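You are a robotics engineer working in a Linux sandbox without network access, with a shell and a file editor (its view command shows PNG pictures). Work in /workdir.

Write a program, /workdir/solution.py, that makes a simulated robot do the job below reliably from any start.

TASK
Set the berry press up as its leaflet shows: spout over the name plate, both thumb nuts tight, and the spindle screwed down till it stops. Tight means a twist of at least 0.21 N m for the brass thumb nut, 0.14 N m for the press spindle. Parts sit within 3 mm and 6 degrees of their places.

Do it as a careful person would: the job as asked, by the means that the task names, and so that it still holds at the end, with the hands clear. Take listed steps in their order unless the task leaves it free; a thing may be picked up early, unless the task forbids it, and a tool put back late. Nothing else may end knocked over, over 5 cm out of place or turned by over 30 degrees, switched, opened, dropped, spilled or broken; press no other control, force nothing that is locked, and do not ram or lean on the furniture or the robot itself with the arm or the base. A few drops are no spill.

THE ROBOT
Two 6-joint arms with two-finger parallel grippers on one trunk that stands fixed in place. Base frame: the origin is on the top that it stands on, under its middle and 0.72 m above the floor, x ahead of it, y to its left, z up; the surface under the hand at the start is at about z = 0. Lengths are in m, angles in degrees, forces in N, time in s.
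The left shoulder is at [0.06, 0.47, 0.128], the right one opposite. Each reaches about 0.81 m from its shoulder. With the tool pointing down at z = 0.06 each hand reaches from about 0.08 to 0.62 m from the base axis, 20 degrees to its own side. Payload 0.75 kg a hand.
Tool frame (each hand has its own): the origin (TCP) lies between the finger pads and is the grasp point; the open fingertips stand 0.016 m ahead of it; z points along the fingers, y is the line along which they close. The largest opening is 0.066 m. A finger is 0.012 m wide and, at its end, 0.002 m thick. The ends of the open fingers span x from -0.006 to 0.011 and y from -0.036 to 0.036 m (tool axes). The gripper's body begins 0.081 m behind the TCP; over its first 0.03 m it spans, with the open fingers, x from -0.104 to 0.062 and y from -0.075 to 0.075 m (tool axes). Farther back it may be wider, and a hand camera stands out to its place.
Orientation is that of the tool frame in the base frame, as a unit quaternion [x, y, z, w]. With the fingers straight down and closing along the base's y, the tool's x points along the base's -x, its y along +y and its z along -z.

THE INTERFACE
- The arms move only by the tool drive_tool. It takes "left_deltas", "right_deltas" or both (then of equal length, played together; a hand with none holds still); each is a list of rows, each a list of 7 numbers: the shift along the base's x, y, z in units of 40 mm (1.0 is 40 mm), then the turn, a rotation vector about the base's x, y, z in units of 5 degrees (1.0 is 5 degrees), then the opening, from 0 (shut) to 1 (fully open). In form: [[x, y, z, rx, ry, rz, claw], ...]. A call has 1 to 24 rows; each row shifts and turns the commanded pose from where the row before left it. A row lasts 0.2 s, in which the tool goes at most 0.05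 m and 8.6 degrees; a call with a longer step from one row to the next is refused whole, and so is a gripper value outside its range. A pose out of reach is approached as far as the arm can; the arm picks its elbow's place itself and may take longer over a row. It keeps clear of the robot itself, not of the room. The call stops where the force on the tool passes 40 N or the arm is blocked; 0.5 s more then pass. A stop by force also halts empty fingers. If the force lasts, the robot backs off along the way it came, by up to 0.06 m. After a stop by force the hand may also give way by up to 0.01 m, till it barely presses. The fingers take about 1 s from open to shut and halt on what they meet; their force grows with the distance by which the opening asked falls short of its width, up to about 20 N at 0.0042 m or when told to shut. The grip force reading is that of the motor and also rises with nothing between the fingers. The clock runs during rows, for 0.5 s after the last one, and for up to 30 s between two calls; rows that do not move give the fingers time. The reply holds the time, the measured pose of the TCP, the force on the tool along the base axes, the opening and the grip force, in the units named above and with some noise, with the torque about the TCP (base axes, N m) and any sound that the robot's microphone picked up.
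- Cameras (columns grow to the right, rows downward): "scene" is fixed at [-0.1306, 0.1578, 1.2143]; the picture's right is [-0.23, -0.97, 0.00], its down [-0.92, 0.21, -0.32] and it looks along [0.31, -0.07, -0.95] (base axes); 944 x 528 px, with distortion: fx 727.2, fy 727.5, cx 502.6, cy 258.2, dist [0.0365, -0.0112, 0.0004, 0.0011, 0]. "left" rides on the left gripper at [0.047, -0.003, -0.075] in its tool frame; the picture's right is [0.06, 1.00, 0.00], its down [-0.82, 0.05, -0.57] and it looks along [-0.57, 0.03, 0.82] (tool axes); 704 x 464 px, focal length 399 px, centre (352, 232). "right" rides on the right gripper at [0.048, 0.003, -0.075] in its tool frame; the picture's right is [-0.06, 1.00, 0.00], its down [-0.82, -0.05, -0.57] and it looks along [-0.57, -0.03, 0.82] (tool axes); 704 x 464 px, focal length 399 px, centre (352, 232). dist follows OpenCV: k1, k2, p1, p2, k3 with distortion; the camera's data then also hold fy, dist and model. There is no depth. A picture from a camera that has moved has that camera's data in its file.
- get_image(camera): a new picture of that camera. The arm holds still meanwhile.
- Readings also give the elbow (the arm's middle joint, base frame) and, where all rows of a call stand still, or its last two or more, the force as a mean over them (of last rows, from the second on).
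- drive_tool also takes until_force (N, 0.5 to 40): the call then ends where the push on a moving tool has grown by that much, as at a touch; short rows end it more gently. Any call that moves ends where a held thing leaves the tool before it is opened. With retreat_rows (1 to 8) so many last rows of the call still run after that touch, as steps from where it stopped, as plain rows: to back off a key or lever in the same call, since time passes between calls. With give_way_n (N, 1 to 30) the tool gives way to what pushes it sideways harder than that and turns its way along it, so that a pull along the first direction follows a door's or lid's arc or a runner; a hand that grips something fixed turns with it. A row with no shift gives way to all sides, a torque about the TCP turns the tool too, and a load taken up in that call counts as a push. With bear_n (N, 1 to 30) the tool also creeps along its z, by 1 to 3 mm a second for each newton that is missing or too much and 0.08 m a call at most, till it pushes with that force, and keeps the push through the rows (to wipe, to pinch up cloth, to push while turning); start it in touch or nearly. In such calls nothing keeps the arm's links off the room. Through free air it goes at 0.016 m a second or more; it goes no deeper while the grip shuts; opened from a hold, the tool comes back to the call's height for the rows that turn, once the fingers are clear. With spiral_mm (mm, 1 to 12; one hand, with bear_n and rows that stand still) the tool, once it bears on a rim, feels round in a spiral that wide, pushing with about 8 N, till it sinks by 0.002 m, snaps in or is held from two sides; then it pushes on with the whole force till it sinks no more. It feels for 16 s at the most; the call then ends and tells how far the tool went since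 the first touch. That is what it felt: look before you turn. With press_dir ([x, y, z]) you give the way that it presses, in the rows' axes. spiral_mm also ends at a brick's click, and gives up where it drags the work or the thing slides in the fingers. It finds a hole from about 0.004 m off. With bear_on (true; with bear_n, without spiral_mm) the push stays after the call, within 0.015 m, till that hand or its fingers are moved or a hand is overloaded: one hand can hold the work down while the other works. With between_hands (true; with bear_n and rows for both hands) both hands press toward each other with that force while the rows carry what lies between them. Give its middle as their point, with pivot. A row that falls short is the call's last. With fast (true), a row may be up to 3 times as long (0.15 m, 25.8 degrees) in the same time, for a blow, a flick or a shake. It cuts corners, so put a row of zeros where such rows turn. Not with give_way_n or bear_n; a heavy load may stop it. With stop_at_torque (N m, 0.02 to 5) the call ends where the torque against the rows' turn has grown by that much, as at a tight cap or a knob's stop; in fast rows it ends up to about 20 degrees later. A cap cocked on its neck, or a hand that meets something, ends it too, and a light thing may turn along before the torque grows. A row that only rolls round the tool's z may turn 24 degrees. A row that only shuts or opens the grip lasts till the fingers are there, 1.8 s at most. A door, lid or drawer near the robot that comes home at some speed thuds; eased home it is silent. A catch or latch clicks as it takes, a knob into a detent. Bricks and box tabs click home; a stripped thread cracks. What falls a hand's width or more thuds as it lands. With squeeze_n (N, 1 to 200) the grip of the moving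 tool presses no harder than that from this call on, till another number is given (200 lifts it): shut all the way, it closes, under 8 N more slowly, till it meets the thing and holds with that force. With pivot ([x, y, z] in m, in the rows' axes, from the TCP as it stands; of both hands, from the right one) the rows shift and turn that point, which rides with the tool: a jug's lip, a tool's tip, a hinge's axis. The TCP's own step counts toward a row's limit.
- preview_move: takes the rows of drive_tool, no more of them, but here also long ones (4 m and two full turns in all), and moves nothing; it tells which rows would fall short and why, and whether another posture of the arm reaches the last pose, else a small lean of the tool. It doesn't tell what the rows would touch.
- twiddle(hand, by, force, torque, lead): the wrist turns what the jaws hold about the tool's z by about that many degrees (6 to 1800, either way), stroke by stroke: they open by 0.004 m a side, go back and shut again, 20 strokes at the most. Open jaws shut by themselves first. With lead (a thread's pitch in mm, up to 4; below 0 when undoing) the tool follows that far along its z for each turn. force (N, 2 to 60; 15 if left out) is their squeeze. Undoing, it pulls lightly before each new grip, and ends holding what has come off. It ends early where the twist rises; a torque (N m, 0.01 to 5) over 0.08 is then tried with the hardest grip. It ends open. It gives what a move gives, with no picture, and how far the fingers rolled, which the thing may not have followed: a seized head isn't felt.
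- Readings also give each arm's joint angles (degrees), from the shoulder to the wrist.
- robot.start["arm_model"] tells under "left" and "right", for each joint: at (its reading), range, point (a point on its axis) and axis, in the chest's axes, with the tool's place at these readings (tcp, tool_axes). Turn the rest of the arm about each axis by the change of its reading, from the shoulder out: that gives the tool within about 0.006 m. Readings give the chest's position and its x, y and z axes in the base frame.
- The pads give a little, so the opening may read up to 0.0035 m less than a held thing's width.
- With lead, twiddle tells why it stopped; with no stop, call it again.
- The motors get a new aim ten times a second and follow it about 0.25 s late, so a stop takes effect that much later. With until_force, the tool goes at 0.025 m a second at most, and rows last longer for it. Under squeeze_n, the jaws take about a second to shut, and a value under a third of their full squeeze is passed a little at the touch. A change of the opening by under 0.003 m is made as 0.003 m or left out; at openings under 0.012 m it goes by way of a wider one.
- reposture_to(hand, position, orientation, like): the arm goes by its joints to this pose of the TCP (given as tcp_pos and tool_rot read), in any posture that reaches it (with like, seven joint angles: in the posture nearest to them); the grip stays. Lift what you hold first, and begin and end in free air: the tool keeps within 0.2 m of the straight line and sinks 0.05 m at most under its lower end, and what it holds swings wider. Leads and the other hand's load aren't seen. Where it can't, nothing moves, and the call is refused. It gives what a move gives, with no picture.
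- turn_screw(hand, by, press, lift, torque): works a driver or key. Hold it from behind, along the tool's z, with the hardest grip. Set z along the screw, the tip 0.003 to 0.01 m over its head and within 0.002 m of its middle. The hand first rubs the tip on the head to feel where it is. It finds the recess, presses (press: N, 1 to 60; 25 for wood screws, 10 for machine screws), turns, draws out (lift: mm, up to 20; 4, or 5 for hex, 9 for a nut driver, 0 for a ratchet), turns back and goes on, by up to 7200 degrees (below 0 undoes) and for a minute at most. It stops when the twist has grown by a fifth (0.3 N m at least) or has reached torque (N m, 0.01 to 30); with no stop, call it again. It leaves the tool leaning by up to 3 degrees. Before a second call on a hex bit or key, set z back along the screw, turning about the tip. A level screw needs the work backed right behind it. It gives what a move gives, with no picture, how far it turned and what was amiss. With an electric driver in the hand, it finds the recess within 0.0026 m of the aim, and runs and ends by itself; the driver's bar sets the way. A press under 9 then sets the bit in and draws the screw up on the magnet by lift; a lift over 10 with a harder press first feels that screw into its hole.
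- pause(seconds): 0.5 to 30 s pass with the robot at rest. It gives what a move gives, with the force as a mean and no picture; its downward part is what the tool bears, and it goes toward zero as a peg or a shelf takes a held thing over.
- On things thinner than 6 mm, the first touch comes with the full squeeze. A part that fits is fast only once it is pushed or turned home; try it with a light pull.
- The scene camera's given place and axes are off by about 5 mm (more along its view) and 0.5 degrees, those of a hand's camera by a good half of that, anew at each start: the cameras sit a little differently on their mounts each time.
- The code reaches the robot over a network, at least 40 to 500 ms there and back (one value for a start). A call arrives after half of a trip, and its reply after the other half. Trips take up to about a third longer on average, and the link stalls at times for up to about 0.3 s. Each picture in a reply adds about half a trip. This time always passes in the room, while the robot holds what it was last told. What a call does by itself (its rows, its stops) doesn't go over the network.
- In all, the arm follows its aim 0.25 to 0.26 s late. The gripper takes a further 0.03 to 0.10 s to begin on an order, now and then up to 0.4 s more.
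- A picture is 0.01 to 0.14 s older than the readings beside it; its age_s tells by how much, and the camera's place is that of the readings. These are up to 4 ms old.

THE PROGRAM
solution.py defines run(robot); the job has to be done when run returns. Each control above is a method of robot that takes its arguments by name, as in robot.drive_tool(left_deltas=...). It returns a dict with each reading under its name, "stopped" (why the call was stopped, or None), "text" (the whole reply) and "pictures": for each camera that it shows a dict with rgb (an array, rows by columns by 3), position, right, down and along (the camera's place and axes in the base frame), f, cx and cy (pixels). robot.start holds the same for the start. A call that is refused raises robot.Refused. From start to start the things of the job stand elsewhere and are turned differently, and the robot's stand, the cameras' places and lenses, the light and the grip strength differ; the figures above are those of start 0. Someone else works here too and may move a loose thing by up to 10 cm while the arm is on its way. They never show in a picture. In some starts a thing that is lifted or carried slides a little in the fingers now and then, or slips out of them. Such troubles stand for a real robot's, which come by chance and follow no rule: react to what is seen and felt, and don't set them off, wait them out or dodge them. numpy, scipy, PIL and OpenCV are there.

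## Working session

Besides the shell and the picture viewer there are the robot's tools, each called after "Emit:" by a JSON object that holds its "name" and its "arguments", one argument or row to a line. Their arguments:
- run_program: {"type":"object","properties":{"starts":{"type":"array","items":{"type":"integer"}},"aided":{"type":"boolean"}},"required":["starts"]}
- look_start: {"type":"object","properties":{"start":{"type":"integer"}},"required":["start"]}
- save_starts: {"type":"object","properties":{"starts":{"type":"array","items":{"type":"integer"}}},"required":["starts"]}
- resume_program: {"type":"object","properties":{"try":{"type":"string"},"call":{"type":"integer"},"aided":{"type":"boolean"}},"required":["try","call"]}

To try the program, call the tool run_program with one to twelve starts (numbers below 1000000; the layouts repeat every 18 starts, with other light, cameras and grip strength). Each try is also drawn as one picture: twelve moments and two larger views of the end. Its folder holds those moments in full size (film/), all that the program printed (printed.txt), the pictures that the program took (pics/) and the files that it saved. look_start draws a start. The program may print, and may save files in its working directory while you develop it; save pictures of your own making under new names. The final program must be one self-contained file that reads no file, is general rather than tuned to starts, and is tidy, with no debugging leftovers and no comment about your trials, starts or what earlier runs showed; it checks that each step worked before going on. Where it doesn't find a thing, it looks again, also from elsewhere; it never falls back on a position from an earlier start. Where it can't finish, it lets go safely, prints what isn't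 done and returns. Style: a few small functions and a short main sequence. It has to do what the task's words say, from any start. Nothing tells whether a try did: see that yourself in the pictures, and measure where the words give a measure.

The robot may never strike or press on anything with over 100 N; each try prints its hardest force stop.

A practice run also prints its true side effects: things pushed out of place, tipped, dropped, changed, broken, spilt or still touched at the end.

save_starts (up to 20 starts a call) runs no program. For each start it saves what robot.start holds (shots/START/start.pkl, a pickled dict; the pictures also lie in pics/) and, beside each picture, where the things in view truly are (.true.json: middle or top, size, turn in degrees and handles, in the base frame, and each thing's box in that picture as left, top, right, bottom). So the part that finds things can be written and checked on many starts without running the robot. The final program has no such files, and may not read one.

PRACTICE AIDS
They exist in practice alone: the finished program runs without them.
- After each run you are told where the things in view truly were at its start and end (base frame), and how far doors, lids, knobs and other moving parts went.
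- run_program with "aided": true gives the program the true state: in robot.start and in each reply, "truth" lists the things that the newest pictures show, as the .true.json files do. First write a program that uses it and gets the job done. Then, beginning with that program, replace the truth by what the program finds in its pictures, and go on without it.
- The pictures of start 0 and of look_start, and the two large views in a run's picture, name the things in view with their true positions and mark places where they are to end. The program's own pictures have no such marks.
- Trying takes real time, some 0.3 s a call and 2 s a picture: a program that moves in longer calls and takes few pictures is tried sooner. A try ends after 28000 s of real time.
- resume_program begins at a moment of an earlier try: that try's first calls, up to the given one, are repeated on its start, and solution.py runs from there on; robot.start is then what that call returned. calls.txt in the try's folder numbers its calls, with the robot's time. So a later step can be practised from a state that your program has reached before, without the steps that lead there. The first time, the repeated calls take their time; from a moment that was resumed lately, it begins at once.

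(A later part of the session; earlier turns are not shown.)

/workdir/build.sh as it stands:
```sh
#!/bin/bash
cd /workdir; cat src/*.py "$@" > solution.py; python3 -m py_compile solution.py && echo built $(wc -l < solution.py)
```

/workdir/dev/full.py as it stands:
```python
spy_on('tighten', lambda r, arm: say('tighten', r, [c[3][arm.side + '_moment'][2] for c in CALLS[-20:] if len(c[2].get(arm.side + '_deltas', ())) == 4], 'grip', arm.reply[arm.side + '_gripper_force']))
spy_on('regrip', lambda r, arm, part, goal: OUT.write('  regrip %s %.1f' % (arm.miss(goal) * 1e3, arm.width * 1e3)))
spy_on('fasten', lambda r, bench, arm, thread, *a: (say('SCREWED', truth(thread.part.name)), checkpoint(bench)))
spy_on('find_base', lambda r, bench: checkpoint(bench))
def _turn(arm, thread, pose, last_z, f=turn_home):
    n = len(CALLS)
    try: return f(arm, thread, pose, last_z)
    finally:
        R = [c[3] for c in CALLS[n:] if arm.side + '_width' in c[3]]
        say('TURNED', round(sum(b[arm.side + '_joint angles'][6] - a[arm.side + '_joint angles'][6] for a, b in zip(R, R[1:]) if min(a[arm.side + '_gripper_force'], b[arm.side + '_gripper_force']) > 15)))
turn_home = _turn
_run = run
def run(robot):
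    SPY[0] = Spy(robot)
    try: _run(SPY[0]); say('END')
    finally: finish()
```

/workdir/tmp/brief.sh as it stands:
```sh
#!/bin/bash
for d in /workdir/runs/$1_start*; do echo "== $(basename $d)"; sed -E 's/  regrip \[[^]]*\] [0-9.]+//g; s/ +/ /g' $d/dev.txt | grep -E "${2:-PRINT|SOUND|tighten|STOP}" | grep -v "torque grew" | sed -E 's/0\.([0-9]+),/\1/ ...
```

```bash
cd /workdir && wc -l src/*.py && cat src/g_task.py
```

```text
   92 src/a_geom.py
  197 src/b_arm.py
  135 src/c_vision.py
  160 src/d_parts.py
  176 src/e_find.py
   84 src/f_plan.py
  384 src/g_task.py
 1228 total
# ---------------------------------------------------------------- looking about

UPRIGHT = (0.006, 0.006, 0.002, 0.5 * DEG, 0.5 * DEG, 5 * DEG)  # how far a standing part may be from where it was seen
IN_HAND = (0.004, 0.0015, 0.004, 2.5 * DEG, 6 * DEG, 2.5 * DEG)  # the same for a held part, about the pads
ON_THREAD = (0.002, 0.002, 0.0001, 0.02 * DEG, 0.02 * DEG, 5 * DEG)
FINE = (0.002, 0.002, 0.002, 2 * DEG, 2 * DEG, 3 * DEG)
STROKE = 270 * DEG
SURVEYS = [(0.15, (-5, 30, 65, 100)), (0.25, (-15, 15, 45, 75))]  # reach of the hand and its swings in degrees


class Bench:
    """The arms, the press base, the parts set on it and the parts still loose."""

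    def __init__(self, robot):
        self.robot = robot
        self.left, self.right = self.arms = Arm(robot, "left"), Arm(robot, "right")
        self.left.other, self.right.other = self.right, self.left
        self.loose = {self.left: [PAN, DRUM, PLATE, BLOCK], self.right: [COLUMN, COLUMN, YOKE, NUT, NUT, SPINDLE]}
        self.untightened = [NUT, NUT, SPINDLE]
        self.base, self.placed = None, []

    def screens(self):
        """The posts that stand on the base."""
        return np.vstack([posts_at(self.base, ROD_POSTS)] + [posts_at(pose, part.posts) for part, pose in self.placed])

    def posts(self):
        return np.vstack([MAST, posts_at(self.base, BASE_POSTS), self.screens()])

    def seat(self, z, y=0.0, over=None):
        """A pose square to the base: on its y axis, or halfway from its middle to that of a part already set."""
        x, y = (0, y) if over is None else carry(inv(self.base), over[:3, 3])[:2] / 2
        return self.base @ frame((x, y, z))


def perch(arm, swing_deg=65, reach=0.15):
    swing = arm.inward * swing_deg * DEG
    return tool((*arm.shoulder[:2] + reach * np.array([np.cos(swing), np.sin(swing)]), 0.33), swing, -5 * DEG)


def travel(arm, goal, floor=TRAVEL):
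    """Up to the floor, across and down."""
    if arm.pose[2, 3] < floor - 0.02:
        arm.move(raised(arm.pose, floor - arm.pose[2, 3]))
    if goal[2, 3] < floor - 0.005:
        arm.move(raised(goal, floor - goal[2, 3]))
    arm.move(goal)


def look_from(arm, pose):
    travel(arm, pose)
    return arm.look()


def base_views(arm, base):
    views = [look_from(arm, perch(arm))]
    for yaw, lean, distance in ((45, 20, 0.36), (30, 0, 0.3), (67, 0, 0.26), (150, 0, 0.28), (120, 0, 0.3), (90, 20, 0.36), (75, 35, 0.38)):
        pose = arm.facing(base[:3, 3] + (0, -0.03 * arm.inward, 0.06), arm.inward * yaw * DEG, lean * DEG, distance)
        views.append(look_from(arm, raised(pose, max(0.225 - pose[2, 3], 0))))
    travel(arm, perch(arm))
    return views


def find_base(bench):
    """Finds the base roughly, with the scene camera or else a hand's, then calibrates both arms on it."""
    for arm in bench.arms:
        arm.restate()
        travel(arm, perch(arm, 0))
    for eye in (None, *bench.arms):
        view = look_from(eye, perch(eye)) if eye else View(bench.robot.get_image(camera="scene")["pictures"]["scene"])
        base, score = rough_base(view, np.arange(-40, 41, 2) * DEG)
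        if score > 0.3:
            bench.base = calibrate(bench.arms, [(arm, view) for arm in bench.arms for view in base_views(arm, base)], base)
            if bench.base is not None:
                return
    raise Trouble("the press base was not found")


def survey(bench, arm, reach, swings):
    """The loose parts on this arm's side, each with its pose, and the other obstacles there."""
    swings = sorted(swings, reverse=arm.inward * arm.q[0] > 45 * DEG)
    views = [look_from(arm, perch(arm, swing, reach)) for swing in swings]
    distances = norm(GRID[:, :, None] - [arm.shoulder[:2], bench.base[:2, 3], MAST[:2]], axis=-1)
    table = (distances > (0.11, 0.085, 0.09)).all(-1) & (distances[..., 0] < 0.66) & (abs(GRID[..., 1]) < 0.62)
    posts, found, zones = [leaflet_posts(views)], [], {}
    if arm is bench.right:
        holder, _ = patches(likeness(views, 0.026, HOLDER_BLUE), oblong(0.035, 0.11), np.arange(0, 180, 4) * DEG, 1, table)[0]
        posts.append(posts_at(holder, HOLDER_POSTS))
        zones[COLUMN] = zones[SPINDLE] = (abs((GRID - holder[:2, 3]) @ holder[:2, :2]) < (0.015, 0.1)).all(-1)
    for part in dict.fromkeys(bench.loose[arm]):
        seen = search(part, views, zones.get(part, table))[:bench.loose[arm].count(part)]
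        found += [(part, pose) for pose, _, clear in seen if clear > part.clear]
    return found, np.vstack(posts)


def find_loose(bench, arm, part, attempt):
    """The pose of such a part on the table, seen from close by, and the obstacles round it."""
    found, posts = survey(bench, arm, *SURVEYS[attempt % 2])
    wanted = [pose for kind, pose in found if kind is part]
    if not wanted:
        raise Trouble(f"the {part.name} was not found")
    posts = np.vstack([posts, bench.posts()] + [posts_at(pose, kind.posts) for kind, pose in found if pose is not wanted[0]])
    target = carry(wanted[0], (0, 0, 0.8 * part.face_z))
    eye = arm.facing(target, arm.azimuth(target), 0, 0.2)
    while eye[2, 3] < TRAVEL and risk(arm, eye, OPENING, posts) > 0.05:
        eye = raised(eye, 0.02)
    pose, clear = standing(part, [look_from(arm, eye)], wanted[0], 0.006)
    if clear < part.clear:
        raise Trouble(f"the {part.name} is no longer where it was seen")
    return pose, posts


def watch(arm, target):
    """Two pictures of a point on the press, taken by this arm from well clear of the other hand."""
    other = arm.other
    for distance in np.arange(0.28, 0.4, 0.02):
        stations = [arm.facing(target, arm.inward * yaw * DEG, 25 * DEG, distance) for yaw in (40, 105)]
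        stations = [raised(station, max(TRAVEL - station[2, 3], 0)) for station in stations]
        if min(hands_apart(pose, other) for pose in arm.path(*stations, np.linspace(0, 1, 5))) > 0.045:
            break
    fingers = [carry(other.pose, hull) for hull in finger_hulls(other.width)]
    return [look_from(arm, station).hide(fingers) for station in sorted(stations, key=lambda station: norm(station - arm.pose))]


def gauge(bench, arm, part, guesses, spread, about=None):
    """The pose of a part at the press and its evidence, as both hands' cameras see it against the base."""
    views = watch(arm.other, guesses[0][:3, 3]) + [arm.look()]
    for view in views:
        view.posts = bench.screens()
    pose, _ = locate(part.edges, views, guesses, spread, about)
    if part.period != ROUND:
        pose, _ = locate(part.edges, views, around(pose, 0, 1, np.arange(-3, 4) * min(part.period / 7, 6 * DEG)), FINE)
    pose = refine(part.edges, views, pose, pose, np.array(FINE), 0.003, bench.base)
    return pose, evidence(part.edges, views, pose)


def measure(bench, arm, part):
    """Finds anew how the part sits in the hand, allowing for a slide and a pivot between the fingers."""
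    pads = arm.pose @ frame(PAD)
    slides = itertools.product((0, -0.005, 0.005), (0, -0.004, 0.004, 0.008), sorted(range(-24, 25, 4), key=abs))
    guesses = [pads @ frame((x, 0, z), (0, pivot * DEG, 0)) @ frame(-PAD) @ arm.held for x, z, pivot in slides]
    pose, _ = gauge(bench, arm, part, guesses, IN_HAND, pads)
    arm.held = inv(arm.pose) @ pose


def inspect(bench, arm, part, pose):
    """The pose of a part that was let go about here, or None if it is not there."""
    guesses = [frame(shift) @ pose for shift in itertools.product((0, -0.003, 0.003), repeat=3)]
    pose, clear = gauge(bench, arm, part, guesses, FINE)
    return pose if clear > part.clear else None


# ---------------------------------------------------------------- handling

def reach_round(arm, part, pose, grip, spread):
    """Puts the open fingers round a standing part, after a last look at it; gives its pose."""
    travel(arm, raised(pose @ grip, 0.04), max(arm.pose[2, 3], (pose @ grip)[2, 3] + 0.05))
    pose, clear = locate(part.edges, [arm.look()], around(pose, 0.003, 0.003), spread)
    if clear < part.clear:
        raise Trouble(f"the {part.name} is not under the hand")
    arm.grip(part.width + 0.018)
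    arm.move(raised(pose @ grip, 0.024), 0.002)
    arm.move(pose @ grip, 0.0012)
    return pose


def holds(arm, part):
    return arm.claw == 0 and max(part.width - 0.005, 0.001) < arm.width < part.width + 0.004


def shut(arm, part):
    arm.grip(0)
    if not holds(arm, part):
        raise Trouble(f"the {part.name} is not between the fingers")


def pick(arm, part, pose, seat, posts):
    """Grips a part; gives its seat, turned to suit the grip."""
    _, grip, pose, seat = plan(arm, part, pose, seat, posts)
    pose = reach_round(arm, part, pose, grip, UPRIGHT)
    held = inv(arm.pose) @ pose
    shut(arm, part)
    arm.held = frame((0, inv(grip)[1, 3] - held[1, 3], 0)) @ held
    return seat


def offset(arm, seat):
    """Where the held part's foot is, seen from a seat."""
    return carry(inv(seat) @ arm.pose, arm.held[:3, 3])


def hover(arm, seat, height, **options):
    arm.move(raised(seat, height) @ inv(arm.held), **options)


def lift(arm, height):
    """Straight up, in short steps at first."""
    start = arm.pose
    for rise in (0.008, 0.018, 0.03):
        arm.move(raised(start, min(rise, height)), tries=1)
    arm.move(raised(start, height), 0.004)


def bring(arm, part, seat):
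    """Lifts the held part over the press's height and carries it above a seat."""
    floor = max(CARRY - seat[2, 3], part.entry + 0.025)
    lift(arm, floor - offset(arm, seat)[2])
    hover(arm, seat, floor)


def lower(arm, part, seat):
    """Down in steps, short ones where it may touch; tells whether the part got to the seat."""
    stalls = 0
    while (height := offset(arm, seat)[2]) > 0.002 and stalls < 4:
        stride = np.clip(0.5 * min(abs(height - part.entry), height + 0.004), 0.004, 0.014)
        hover(arm, seat, max(height - stride, 0) - 0.001 * stalls, tries=1)
        stalls = stalls + 1 if offset(arm, seat)[2] > height - 0.0007 else 0
    arm.relax()
    return height < 0.0035


def seated(part, pose, seat, within):
    off = inv(seat) @ pose
    turned = part.keyed and abs(wrap(heading(off), part.period)) > 4 * DEG
    return norm(off[:2, 3]) < within and abs(off[2, 3]) < max(within, 0.003) and tilt(off) < 5 * DEG and not turned


def steer_home(bench, arm, part, seat):
    """Aims the held part at its seat and lowers it; tells whether it is then seen there."""
    bring(arm, part, seat)
    measure(bench, arm, part)
    if not part.keyed:
        seat = frame(seat[:3, 3], (0, 0, heading(arm.pose @ arm.held)))
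    hover(arm, seat, part.entry + 0.03, within=0.003)
    hover(arm, seat, part.entry + 0.02, tries=1)
    measure(bench, arm, part)
    for nudges_left in (2, 1, 0) if part.roomy else (0,):
        if not lower(arm, part, seat):
            return False
        measure(bench, arm, part)
        if not nudges_left or norm(offset(arm, seat)[:2]) < 0.0016:
            return seated(part, arm.pose @ arm.held, seat, 0.004)
        hover(arm, seat, 0.004, within=0.0008)


def set_down(bench, arm, part, seat):
    """Carries the held part to its seat and lowers it home; one that will not go is put back."""
    origin = arm.pose @ arm.held
    for _ in range(6):
        with contextlib.suppress(Trouble):
            if steer_home(bench, arm, part, seat):
                return
        if not holds(arm, part):
            raise Trouble(f"the {part.name} slipped out of the fingers")
    bring(arm, part, origin)
    lower(arm, part, origin)
    raise Trouble(f"the {part.name} does not go home")


def let_go(arm, part):
    arm.grip(max(part.width + 0.018, arm.width))
    arm.held = None
    if arm.pose[2, 3] < 0.26:
        lift(arm, 0.05)
    arm.grip(OPENING)


def fit(bench, arm, part, seat):
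    """Brings a loose part to its seat and checks it there; gives its pose."""
    pose = None
    for attempt in range(6):
        try:
            arm.restate()
            pose, posts = find_loose(bench, arm, part, attempt) if pose is None else (pose, bench.posts())
            seat = pick(arm, part, pose, seat, posts)
            set_down(bench, arm, part, seat)
        except Trouble as trouble:
            print(f"Trying again: {trouble}.")
        let_go(arm, part)
        pose = inspect(bench, arm, part, seat) if norm(arm.miss(seat)[:2]) < 0.08 else None
        travel(arm.other, perch(arm.other))
        if pose is not None and seated(part, pose, seat, 0.0018 if part.roomy and attempt < 3 else 0.0026):
            bench.loose[arm].remove(part)
            bench.placed.append((part, pose))
            travel(arm, perch(arm))
            return pose
    raise Trouble(f"the {part.name} could not be set")


def regrip(arm, part, goal):
    """Brings the hand to rest at the goal with no load on its joints, and shuts it."""
    for _ in range(4):
        if norm(arm.miss(goal)) < 0.0024:
            break
        arm.move(goal, 0.0015)
        arm.relax()
    shut(arm, part)


def tighten(arm):
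    """Turns on in small steps till the part stands firm or the fingers have slid; gives the greatest twist."""
    greatest = 0.0
    for _ in range(20):
        arm.drive([arm.row(turn=arm.command[:3, 2] * 2 * DEG)] + [arm.row()] * 3)
        greatest = max(greatest, arm.reply[arm.side + "_moment"][2])
        if greatest > 0.32:
            break
    return greatest


def turn_home(arm, thread, pose, last_z):
    """Runs a part down its thread stroke by stroke; tells whether it then stood firm in two grips running."""
    part, grip = thread.part, thread.grip
    turn = arm.azimuth(pose[:3, 3]) + STROKE / 2 - heading(pose @ grip)
    arm.restate()
    pose = reach_round(arm, part, pose @ spin(turn - wrap(turn, part.period)), grip, ON_THREAD)
    arm.relax()
    start, z, snug, firm = arm.q[5], pose[2, 3], False, 0
    for _ in range(24):
        regrip(arm, part, frame((*pose[:2, 3], max(z, last_z)), (0, 0, heading(arm.pose @ inv(grip)))) @ grip)
        before = arm.q[5]
        if snug:
            snug = tighten(arm) >= thread.tight
            firm = firm + 1 if snug else 0
        else:
            snug = arm.roll(STROKE, thread.pitch * STROKE / (2 * np.pi), 12 * DEG, stop_at_torque=0.12)
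        z -= thread.pitch * (arm.q[5] - before) / (2 * np.pi)
        if firm == 2 or z < last_z - 0.003 - thread.pitch:
            break
        arm.grip(part.width + 0.014)
        arm.roll(start - arm.q[5] - wrap(start - arm.q[5], part.period))
    return firm == 2


def fasten(bench, arm, thread, seat, last_z):
    """Sets a part on its thread, screws it down with this arm, and checks that it is down and tight."""
    part = thread.part
    pose = fit(bench, bench.right, part, seat)
    guesses = [frame((*seat[:2, 3], z), (0, 0, yaw)) for z in np.arange(last_z, seat[2, 3] + 0.002, 0.002) for yaw in part.yaws]
    for _ in range(4):
        try:
            tight = turn_home(arm, thread, frame((*seat[:2, 3], pose[2, 3]), (0, 0, heading(pose))), last_z)
        except Trouble as trouble:
            print(f"Trying again: {trouble}.")
            tight = False
        let_go(arm, part)
        pose, clear = gauge(bench, arm, part, guesses, FINE)
        travel(arm.other, perch(arm.other))
        if clear < part.clear:
            raise Trouble(f"the {part.name} has come off its thread")
        if tight and pose[2, 3] < last_z + 0.003:
            bench.untightened.remove(part)
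            return travel(arm, perch(arm))
    raise Trouble(f"the {part.name} does not get tight")


# ---------------------------------------------------------------- the job

def assemble(bench):
    left, right = bench.arms
    fit(bench, left, PAN, bench.seat(0.022))
    drum = fit(bench, left, DRUM, bench.seat(0.0263))
    plate = fit(bench, left, PLATE, bench.seat(0.0785, over=drum))
    block = fit(bench, left, BLOCK, bench.seat(0.0895, over=plate))
    for y in (ROD_Y, -ROD_Y):
        fit(bench, right, COLUMN, bench.seat(0.022, y))
    yoke = fit(bench, right, YOKE, bench.seat(0.1363))
    for arm, y in ((left, ROD_Y), (right, -ROD_Y)):
        fasten(bench, arm, ROD_THREAD, bench.seat(0.16, y), yoke[2, 3] + YOKE.face_z)
    nearer = min(bench.arms, key=lambda arm: norm(bench.base[:3, 3] - arm.shoulder))
    fasten(bench, nearer, YOKE_THREAD, bench.seat(0.1527), block[2, 3] + BLOCK.face_z)


def run(robot):
    bench = Bench(robot)
    try:
        find_base(bench)
        assemble(bench)
    except (Trouble, robot.Refused) as trouble:
        print(f"Stopped: {trouble}.")
        print("Not set:", ", ".join(part.name for parts in bench.loose.values() for part in parts) or "nothing")
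        print("Not tight:", ", ".join(part.name for part in bench.untightened))
    for arm in bench.arms:
        with contextlib.suppress(Trouble, robot.Refused):
            travel(arm, perch(arm))
```

```bash
cd /workdir && ./build.sh dev/dev.py dev/full.py && wc -l solution.py
```

```text
built 1334
1334 solution.py
```

Emit:
{"name": "run_program", "arguments": {
  "starts": [28,29,31,33,34,35,42,43]
}}

```text
start 28: the program ran to its end; ended at 1595 s after 1021 calls; force stops 0; side effects: none; picture: runs/036_start28/film.png
truly, at the start (base frame, m): juice pan middle [0.177, 0.225, 0.013], turned -115.0 degrees; slatted press drum middle [0.231, 0.439, 0.038], turned -70.0 degrees; pressing plate middle [0.355, 0.37, 0.018], turned -96.0 degrees; pressure block middle [0.439, 0.102, 0.02], turned -60.0 degrees; red yoke middle [0.1, -0.119, 0.012], turned -76.0 degrees; oak column middle [0.287, -0.228, 0.082], turned -88.0 degrees; oak column middle [0.289, -0.288, 0.082], turned -88.0 degrees; press spindle middle [0.292, -0.373, 0.047], turned -88.0 degrees; brass thumb nut middle [0.346, -0.138, 0.008], turned -115.0 degrees; brass thumb nut middle [0.128, -0.282, 0.008], turned -88.0 degrees; spindle holder middle [0.29, -0.303, 0.023], turned -88.0 degrees
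truly, at the end (base frame, m): juice pan middle [0.238, 0.014, 0.037], turned -101.0 degrees; slatted press drum middle [0.252, 0.011, 0.066], turned -153.0 degrees; pressing plate middle [0.252, 0.011, 0.096], turned -127.0 degrees; pressure block middle [0.253, 0.011, 0.11], turned -10.0 degrees; red yoke middle [0.252, 0.01, 0.148], turned -100.0 degrees; oak column middle [0.236, -0.076, 0.08], turned -71.0 degrees; oak column middle [0.268, 0.097, 0.08], turned -110.0 degrees; press spindle middle [0.252, 0.01, 0.174], turned -56.0 degrees; brass thumb nut middle [0.236, -0.076, 0.162], turned -74.0 degrees; brass thumb nut middle [0.269, 0.097, 0.162], turned 162.0 degrees; spindle holder middle [0.289, -0.302, 0.023], turned -88.0 degrees; carousel leaflet middle [0.441, -0.452, 0.133], turned 79.0 degrees
Trying again: the nut slipped out of the fingers.

start 29: the program ran to its end; ended at 1800 s after 903 calls; force stops 0; side effects: none; picture: runs/036_start29/film.png
truly, at the start (base frame, m): juice pan middle [0.192, 0.155, 0.013], turned -97.0 degrees; slatted press drum middle [0.279, 0.376, 0.038], turned -113.0 degrees; pressing plate middle [0.395, 0.247, 0.018], turned -86.0 degrees; pressure block middle [0.36, 0.131, 0.02], turned -112.0 degrees; red yoke middle [0.083, -0.216, 0.012], turned -80.0 degrees; oak column middle [0.305, -0.301, 0.082], turned -110.0 degrees; oak column middle [0.284, -0.358, 0.082], turned -110.0 degrees; press spindle middle [0.255, -0.438, 0.047], turned -110.0 degrees; brass thumb nut middle [0.208, -0.27, 0.008], turned -65.0 degrees; brass thumb nut middle [0.184, -0.335, 0.008], turned -72.0 degrees; spindle holder middle [0.279, -0.372, 0.023], turned -110.0 degrees; press leaflet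 middle [0.62, 0.305, 0.133], turned -101.0 degrees; carousel leaflet middle [0.435, -0.514, 0.133], turned 79.0 degrees; sheep turntable middle [0.654, -0.334, 0.084], turned 79.0 degrees
truly, at the end (base frame, m): juice pan middle [0.237, -0.047, 0.037], turned -102.0 degrees; slatted press drum middle [0.253, -0.049, 0.066], turned 167.0 degrees; pressing plate middle [0.253, -0.049, 0.096], turned -115.0 degrees; pressure block middle [0.253, -0.05, 0.11], turned -102.0 degrees; red yoke middle [0.253, -0.049, 0.148], turned -101.0 degrees; oak column middle [0.27, 0.037, 0.08], turned -166.0 degrees; oak column middle [0.236, -0.136, 0.08], turned -59.0 degrees; press spindle middle [0.253, -0.049, 0.174], turned -98.0 degrees; brass thumb nut middle [0.236, -0.135, 0.162], turned -15.0 degrees; brass thumb nut middle [0.271, 0.038, 0.162], turned -13.0 degrees; spindle holder middle [0.279, -0.372, 0.023], turned -110.0 degrees; carousel leaflet middle [0.435, -0.514, 0.133], turned 79.0 degrees

start 31: the program ran to its end; ended at 1687 s after 971 calls; force stops 0; side effects: none; picture: runs/036_start31/film.png
truly, at the start (base frame, m): juice pan middle [0.258, 0.221, 0.013], turned -75.0 degrees; slatted press drum middle [0.275, 0.453, 0.038], turned -97.0 degrees; pressing plate middle [0.413, 0.379, 0.018], turned -117.0 degrees; pressure block middle [0.407, 0.13, 0.02], turned -95.0 degrees; red yoke middle [0.153, -0.245, 0.012], turned -110.0 degrees; oak column middle [0.337, -0.246, 0.082], turned -96.0 degrees; oak column middle [0.33, -0.306, 0.082], turned -96.0 degrees; press spindle middle [0.321, -0.39, 0.047], turned -96.0 degrees; brass thumb nut middle [0.207, -0.107, 0.008], turned -104.0 degrees; brass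 thumb nut middle [0.244, -0.263, 0.008], turned -127.0 degrees; spindle holder middle [0.328, -0.321, 0.023], turned -96.0 degrees; carousel leaflet middle [0.488, -0.427, 0.133], turned 84.0 degrees; press leaflet middle [0.6, 0.406, 0.133], turned -96.0 degrees
truly, at the end (base frame, m): juice pan middle [0.25, 0.023, 0.037], turned -97.0 degrees; slatted press drum middle [0.265, 0.02, 0.066], turned -166.0 degrees; pressing plate middle [0.266, 0.021, 0.096], turned -154.0 degrees; pressure block middle [0.267, 0.02, 0.11], turned -97.0 degrees; red yoke middle [0.266, 0.02, 0.148], turned -96.0 degrees; oak column middle [0.256, -0.066, 0.08], turned -73.0 degrees; oak column middle [0.276, 0.109, 0.08], turned -117.0 degrees; press spindle middle [0.266, 0.02, 0.174], turned -112.0 degrees; brass thumb nut middle [0.256, -0.066, 0.162], turned -99.0 degrees; brass thumb nut middle [0.276, 0.108, 0.162], turned -72.0 degrees; spindle holder middle [0.327, -0.322, 0.023], turned -96.0 degrees
Trying again: the nut slipped out of the fingers.
Trying again: the nut is not under the hand.

start 33: the program ran to its end; ended at 1864 s after 922 calls; force stops 0; side effects: none; picture: runs/036_start33/film.png
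truly, at the start (base frame, m): juice pan middle [0.125, 0.211, 0.013], turned -128.0 degrees; slatted press drum middle [0.277, 0.366, 0.038], turned -110.0 degrees; pressing plate middle [0.377, 0.256, 0.018], turned -105.0 degrees; pressure block middle [0.396, 0.085, 0.02], turned -89.0 degrees; red yoke middle [0.006, -0.25, 0.012], turned -108.0 degrees; oak column middle [0.26, -0.24, 0.082], turned -116.0 degrees; oak column middle [0.234, -0.295, 0.082], turned -116.0 degrees; press spindle middle [0.197, -0.371, 0.047], turned -116.0 degrees; brass thumb nut middle [0.142, -0.176, 0.008], turned -66.0 degrees; brass thumb nut middle [0.113, -0.291, 0.008], turned -105.0 degrees; spindle holder middle [0.227, -0.308, 0.023], turned -116.0 degrees; carousel leaflet middle [0.362, -0.494, 0.133], turned 77.0 degrees; sheep turntable middle [0.585, -0.318, 0.084], turned 77.0 degrees; green cross middle [0.55, -0.474, 0.006], turned 122.0 degrees; press leaflet middle [0.563, 0.322, 0.133], turned -103.0 degrees
truly, at the end (base frame, m): juice pan middle [0.174, -0.021, 0.037], turned -103.0 degrees; slatted press drum middle [0.189, -0.025, 0.066], turned -129.0 degrees; pressing plate middle [0.188, -0.026, 0.096], turned -119.0 degrees; pressure block middle [0.188, -0.026, 0.11], turned -102.0 degrees; red yoke middle [0.19, -0.025, 0.148], turned -103.0 degrees; oak column middle [0.171, -0.11, 0.08], turned -80.0 degrees; oak column middle [0.209, 0.061, 0.08], turned -143.0 degrees; press spindle middle [0.19, -0.025, 0.174], turned -102.0 degrees; brass thumb nut middle [0.209, 0.061, 0.162], turned -30.0 degrees; brass thumb nut middle [0.17, -0.11, 0.162], turned -106.0 degrees; spindle holder middle [0.228, -0.309, 0.023], turned -116.0 degrees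; carousel leaflet middle [0.362, -0.494, 0.133], turned 77.0 degrees

start 34: the program ran to its end; ended at 1819 s after 979 calls; force stops 0; side effects: none; picture: runs/036_start34/film.png
truly, at the start (base frame, m): juice pan middle [0.151, 0.215, 0.013], turned -130.0 degrees; slatted press drum middle [0.299, 0.382, 0.038], turned -85.0 degrees; pressing plate middle [0.406, 0.25, 0.018], turned -100.0 degrees; pressure block middle [0.403, 0.166, 0.02], turned -101.0 degrees; red yoke middle [0.062, -0.202, 0.012], turned -86.0 degrees; oak column middle [0.301, -0.254, 0.082], turned -103.0 degrees; oak column middle [0.288, -0.313, 0.082], turned -103.0 degrees; press spindle middle [0.269, -0.396, 0.047], turned -103.0 degrees; brass thumb nut middle [0.211, -0.21, 0.008], turned -85.0 degrees; brass thumb nut middle [0.16, -0.219, 0.008], turned -96.0 degrees; press leaflet middle [0.58, 0.338, 0.133], turned -98.0 degrees; spindle holder middle [0.284, -0.327, 0.023], turned -103.0 degrees; carousel leaflet middle [0.442, -0.491, 0.133], turned 82.0 degrees
truly, at the end (base frame, m): juice pan middle [0.217, -0.033, 0.037], turned -99.0 degrees; slatted press drum middle [0.234, -0.037, 0.066], turned -120.0 degrees; pressing plate middle [0.234, -0.037, 0.096], turned -109.0 degrees; pressure block middle [0.234, -0.036, 0.11], turned -98.0 degrees; red yoke middle [0.234, -0.037, 0.148], turned -98.0 degrees; oak column middle [0.247, 0.051, 0.08], turned -69.0 degrees; oak column middle [0.222, -0.123, 0.08], turned -6.0 degrees; press spindle middle [0.234, -0.037, 0.174], turned -97.0 degrees; brass thumb nut middle [0.221, -0.123, 0.162], turned -31.0 degrees; brass thumb nut middle [0.247, 0.051, 0.162], turned -28.0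 degrees; spindle holder middle [0.283, -0.329, 0.023], turned -102.0 degrees; carousel leaflet middle [0.442, -0.491, 0.133], turned 82.0 degrees
Trying again: the spindle slipped out of the fingers.

start 35: the program ran to its end; ended at 1465 s after 921 calls; force stops 0; side effects: none; picture: runs/036_start35/film.png
truly, at the start (base frame, m): juice pan middle [0.219, 0.176, 0.013], turned -87.0 degrees; slatted press drum middle [0.213, 0.399, 0.038], turned -94.0 degrees; pressing plate middle [0.364, 0.321, 0.018], turned -116.0 degrees; pressure block middle [0.367, 0.072, 0.02], turned -120.0 degrees; red yoke middle [0.061, -0.185, 0.012], turned -128.0 degrees; oak column middle [0.315, -0.28, 0.082], turned -88.0 degrees; oak column middle [0.317, -0.34, 0.082], turned -88.0 degrees; press spindle middle [0.321, -0.425, 0.047], turned -88.0 degrees; brass thumb nut middle [0.326, -0.185, 0.008], turned -122.0 degrees; brass thumb nut middle [0.208, -0.259, 0.008], turned -106.0 degrees; carousel leaflet middle [0.496, -0.456, 0.133], turned 86.0 degrees; spindle holder middle [0.318, -0.355, 0.023], turned -88.0 degrees; green cross middle [0.679, -0.409, 0.006], turned 131.0 degrees
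truly, at the end (base frame, m): juice pan middle [0.239, -0.017, 0.037], turned -95.0 degrees; slatted press drum middle [0.257, -0.018, 0.066], turned -165.0 degrees; pressing plate middle [0.257, -0.019, 0.096], turned -134.0 degrees; pressure block middle [0.257, -0.02, 0.11], turned -4.0 degrees; red yoke middle [0.256, -0.019, 0.148], turned -94.0 degrees; oak column middle [0.263, 0.07, 0.08], turned -31.0 degrees; oak column middle [0.25, -0.105, 0.08], turned 0.0 degrees; press spindle middle [0.256, -0.019, 0.174], turned -49.0 degrees; brass thumb nut middle [0.262, 0.07, 0.162], turned -161.0 degrees; brass thumb nut middle [0.25, -0.106, 0.162], turned -67.0 degrees; spindle holder middle [0.318, -0.355, 0.023], turned -87.0 degrees

start 42: the program ran to its end; ended at 1750 s after 974 calls; force stops 0; side effects: none; picture: runs/036_start42/film.png
truly, at the start (base frame, m): juice pan middle [0.137, 0.166, 0.013], turned -91.0 degrees; slatted press drum middle [0.216, 0.419, 0.038], turned -119.0 degrees; pressing plate middle [0.303, 0.22, 0.018], turned -99.0 degrees; pressure block middle [0.439, 0.134, 0.02], turned -124.0 degrees; red yoke middle [0.133, -0.23, 0.012], turned -111.0 degrees; oak column middle [0.324, -0.256, 0.082], turned -106.0 degrees; oak column middle [0.307, -0.314, 0.082], turned -106.0 degrees; press spindle middle [0.283, -0.396, 0.047], turned -106.0 degrees; brass thumb nut middle [0.257, -0.172, 0.008], turned -111.0 degrees; brass thumb nut middle [0.227, -0.242, 0.008], turned -132.0 degrees; carousel leaflet middle [0.471, -0.45, 0.133], turned 83.0 degrees; spindle holder middle [0.303, -0.329, 0.023], turned -106.0 degrees; green cross middle [0.656, -0.413, 0.006], turned 128.0 degrees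; sheep turntable middle [0.677, -0.255, 0.084], turned 83.0 degrees
truly, at the end (base frame, m): juice pan middle [0.241, 0.005, 0.037], turned -98.0 degrees; slatted press drum middle [0.258, 0.003, 0.066], turned 176.0 degrees; pressing plate middle [0.257, 0.003, 0.096], turned -102.0 degrees; pressure block middle [0.257, 0.003, 0.11], turned -98.0 degrees; red yoke middle [0.257, 0.001, 0.148], turned -98.0 degrees; oak column middle [0.269, 0.089, 0.08], turned -41.0 degrees; oak column middle [0.245, -0.086, 0.08], turned -65.0 degrees; press spindle middle [0.257, 0.001, 0.174], turned 100.0 degrees; brass thumb nut middle [0.246, -0.085, 0.162], turned -13.0 degrees; brass thumb nut middle [0.269, 0.089, 0.162], turned -73.0 degrees; spindle holder middle [0.303, -0.328, 0.023], turned -106.0 degrees

start 43: the program ran to its end; ended at 1831 s after 992 calls; force stops 0; side effects: none; picture: runs/036_start43/film.png
truly, at the start (base frame, m): juice pan middle [0.119, 0.168, 0.013], turned -114.0 degrees; slatted press drum middle [0.282, 0.393, 0.038], turned -123.0 degrees; pressing plate middle [0.381, 0.367, 0.018], turned -91.0 degrees; pressure block middle [0.35, 0.163, 0.02], turned -52.0 degrees; red yoke middle [0.1, -0.171, 0.012], turned -103.0 degrees; oak column middle [0.34, -0.237, 0.082], turned -87.0 degrees; oak column middle [0.343, -0.296, 0.082], turned -87.0 degrees; press spindle middle [0.347, -0.381, 0.047], turned -87.0 degrees; brass thumb nut middle [0.24, -0.217, 0.008], turned -90.0 degrees; brass thumb nut middle [0.18, -0.286, 0.008], turned -67.0 degrees; spindle holder middle [0.343, -0.311, 0.023], turned -87.0 degrees; carousel leaflet middle [0.528, -0.417, 0.133], turned 90.0 degrees
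truly, at the end (base frame, m): juice pan middle [0.24, 0.004, 0.037], turned -91.0 degrees; slatted press drum middle [0.255, 0.002, 0.066], turned 163.0 degrees; pressing plate middle [0.256, 0.002, 0.096], turned -106.0 degrees; pressure block middle [0.256, 0.003, 0.11], turned 1.0 degrees; red yoke middle [0.256, 0.002, 0.148], turned -90.0 degrees; oak column middle [0.256, -0.086, 0.08], turned -11.0 degrees; oak column middle [0.256, 0.089, 0.08], turned -117.0 degrees; press spindle middle [0.256, 0.002, 0.174], turned -60.0 degrees; brass thumb nut middle [0.256, -0.086, 0.162], turned -47.0 degrees; brass thumb nut middle [0.255, 0.09, 0.162], turned -111.0 degrees; spindle holder middle [0.343, -0.311, 0.023], turned -87.0 degrees
```

```bash
cd /workdir; tmp/brief.sh 036 "PRINT|SOUND|tighten|TURNED|STOP" 120
```

```text
== 036_start28
[634 904s] STOP drive_tool stopped in row 1 (right hand): the held thing left the tool; 
[634 904s] PRINT Trying again: the nut slipped out of the fingers.
[711 1063s] tighten 0.35 [24 19 16 17 31 29 0.35] grip 33.3
[720 1076s] tighten 0.35 [24 19 16 17 31 29 35 17 17 18 2 32 0.35] grip 32.9
[720 1076s] TURNED -2223
[855 1318s] tighten 0.36 [23 23 0.36] grip 33.2
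[863 1328s] tighten 0.35 [23 23 36 28 0.35] grip 32.9
[863 1328s] TURNED 2157
[1001 1562s] tighten 0.6 [15 23 25 29 27 28 26 0.6] grip 33.0
[1005 1568s] tighten 0.47 [15 23 25 29 27 28 26 6 0.47] grip 32.9
[1005 1568s] TURNED -1438
== 036_start29
[627 1206s] tighten 0.34 [24 22 22 24 0.34] grip 32.8
[633 1217s] tighten 0.34 [24 22 22 24 34 3 25 0.34] grip 33.2
[633 1217s] TURNED -2168
[756 1495s] tighten 0.35 [22 0.35] grip 32.4
[761 1503s] tighten 0.36 [22 35 3 0.36] grip 33.2
[761 1503s] TURNED 2157
[883 1760s] tighten 0.46 [26 23 28 25 28 26 0.46] grip 32.7
[887 1766s] tighten 0.4 [26 23 28 25 28 26 46 0.4] grip 32.7
[887 1766s] TURNED 1438
== 036_start31
[638 1058s] tighten 0.41 [3 0.41] grip 33.0
[642 1064s] tighten 0.35 [3 41 0.35] grip 33.1
[642 1064s] TURNED -2142
[678 1129s] STOP drive_tool stopped in row 1 (right hand): the held thing left the tool; 
[678 1129s] PRINT Trying again: the nut slipped out of the fingers.
[695 1157s] PRINT Trying again: the nut is not under the hand.
[816 1401s] tighten 0.34 [29 0.34] grip 32.7
[820 1407s] tighten 0.34 [29 34 0.34] grip 33.3
[820 1407s] TURNED 2157
[951 1653s] tighten 0.64 [17 19 21 19 28 27 26 32 27 27 0.64] grip 33.2
[955 1659s] tighten 0.46 [17 19 21 19 28 27 26 32 27 27 64 0.46] grip 32.6
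[955 1659s] TURNED -1455
== 036_start33
[641 1252s] tighten 0.34 [17 19 2 26 29 0.34] grip 33.2
[647 1261s] tighten 0.39 [17 19 2 26 29 34 0.39] grip 33.0
[647 1261s] TURNED -2167
[777 1554s] tighten 0.35 [11 13 19 22 23 32 32 0.35] grip 33.4
[782 1563s] tighten 0.35 [11 13 19 22 23 32 32 35 32 0.35] grip 33.2
[782 1563s] TURNED 2156
[902 1822s] tighten 0.33 [21 27 26 3 29 32 0.33] grip 32.4
[906 1830s] tighten 0.34 [21 27 26 3 29 32 33 0.34] grip 32.5
[906 1830s] TURNED 1439
== 036_start34
[640 1154s] tighten 0.37 [23 31 27 31 27 23 24 2 17 14 09 12 24 28 0.37] grip 30.4
[649 1169s] tighten 0.33 [27 23 24 2 17 14 09 12 24 28 37 13 12 18 27 31 0.33] grip 29.9
[649 1169s] TURNED -2201
[786 1454s] tighten 0.33 [2 23 3 3 0.33] grip 30.1
[805 1485s] tighten 0.38 [33 17 12 25 28 28 28 26 22 19 17 1 14 18 29 29 0.38] grip 30.3
[805 1485s] TURNED 2208
[843 1553s] STOP drive_tool stopped in row 5 (right hand): the held thing left the tool; 
[843 1553s] PRINT Trying again: the spindle slipped out of the fingers.
[959 1780s] tighten 0.37 [23 22 24 26 31 3 27 0.37] grip 30.3
[963 1787s] tighten 0.52 [23 22 24 26 31 3 27 37 0.52] grip 30.2
[963 1787s] TURNED 1437
== 036_start35
[641 972s] tighten 0.34 [25 0.34] grip 32.8
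[647 980s] tighten 0.33 [25 34 25 31 0.33] grip 33.0
[647 980s] TURNED -2147
[773 1213s] tighten 0.36 [27 3 0.36] grip 33.1
[778 1220s] tighten 0.34 [27 3 36 29 0.34] grip 33.0
[778 1220s] TURNED 2154
[901 1433s] tighten 0.74 [21 23 25 24 24 27 3 0.74] grip 32.8
[905 1438s] tighten 0.37 [21 23 25 24 24 27 3 74 0.37] grip 33.0
[905 1438s] TURNED 1438
== 036_start42
[633 1099s] tighten 0.34 [29 27 27 21 21 2 17 15 13 2 26 3 0.34] grip 29.7
[660 1140s] tighten 0.36 [02 12 14 16 17 23 26 25 25 23 19 13 18 14 22 22 28 31 0.36] grip 29.3
[660 1140s] TURNED -2197
[799 1423s] tighten 0.33 [14 17 24 27 32 0.33] grip 30.0
[822 1460s] tighten 0.32 [21 21 23 14 17 1 04 1 17 24 28 32 32 29 25 23 22 23 16 0.26] grip 29.7
[822 1460s] TURNED 2200
[951 1709s] tighten 0.61 [04 15 2 26 3 27 25 28 29 0.61] grip 26.4
[958 1718s] tighten 0.55 [04 15 2 26 3 27 25 28 29 61 0.55] grip 30.0
[958 1718s] TURNED -1607
== 036_start43
[662 1186s] tighten 0.29 [27 27 29 24 28 23 17 19 2 16 11 12 11 17 23 28 25 29 26 0.22] grip 26.1
[685 1223s] tighten 0.31 [3 26 2 19 21 17 14 13 14 15 24 31 31 24 19 19 17 12 18 0.16] grip 26.2
[685 1223s] TURNED -2232
[823 1507s] tighten 0.34 [27 25 28 23 17 15 08 18 17 25 0.34] grip 26.3
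[846 1545s] tighten 0.3 [09 12 18 26 26 27 2 21 2 15 17 1 17 19 23 24 3 29 24 0.23] grip 26.0
[846 1545s] TURNED 2196
[972 1793s] tighten 0.4 [21 24 25 28 27 0.4] grip 25.7
[976 1799s] tighten 0.53 [21 24 25 28 27 4 0.53] grip 25.6
[976 1799s] TURNED -1454
```

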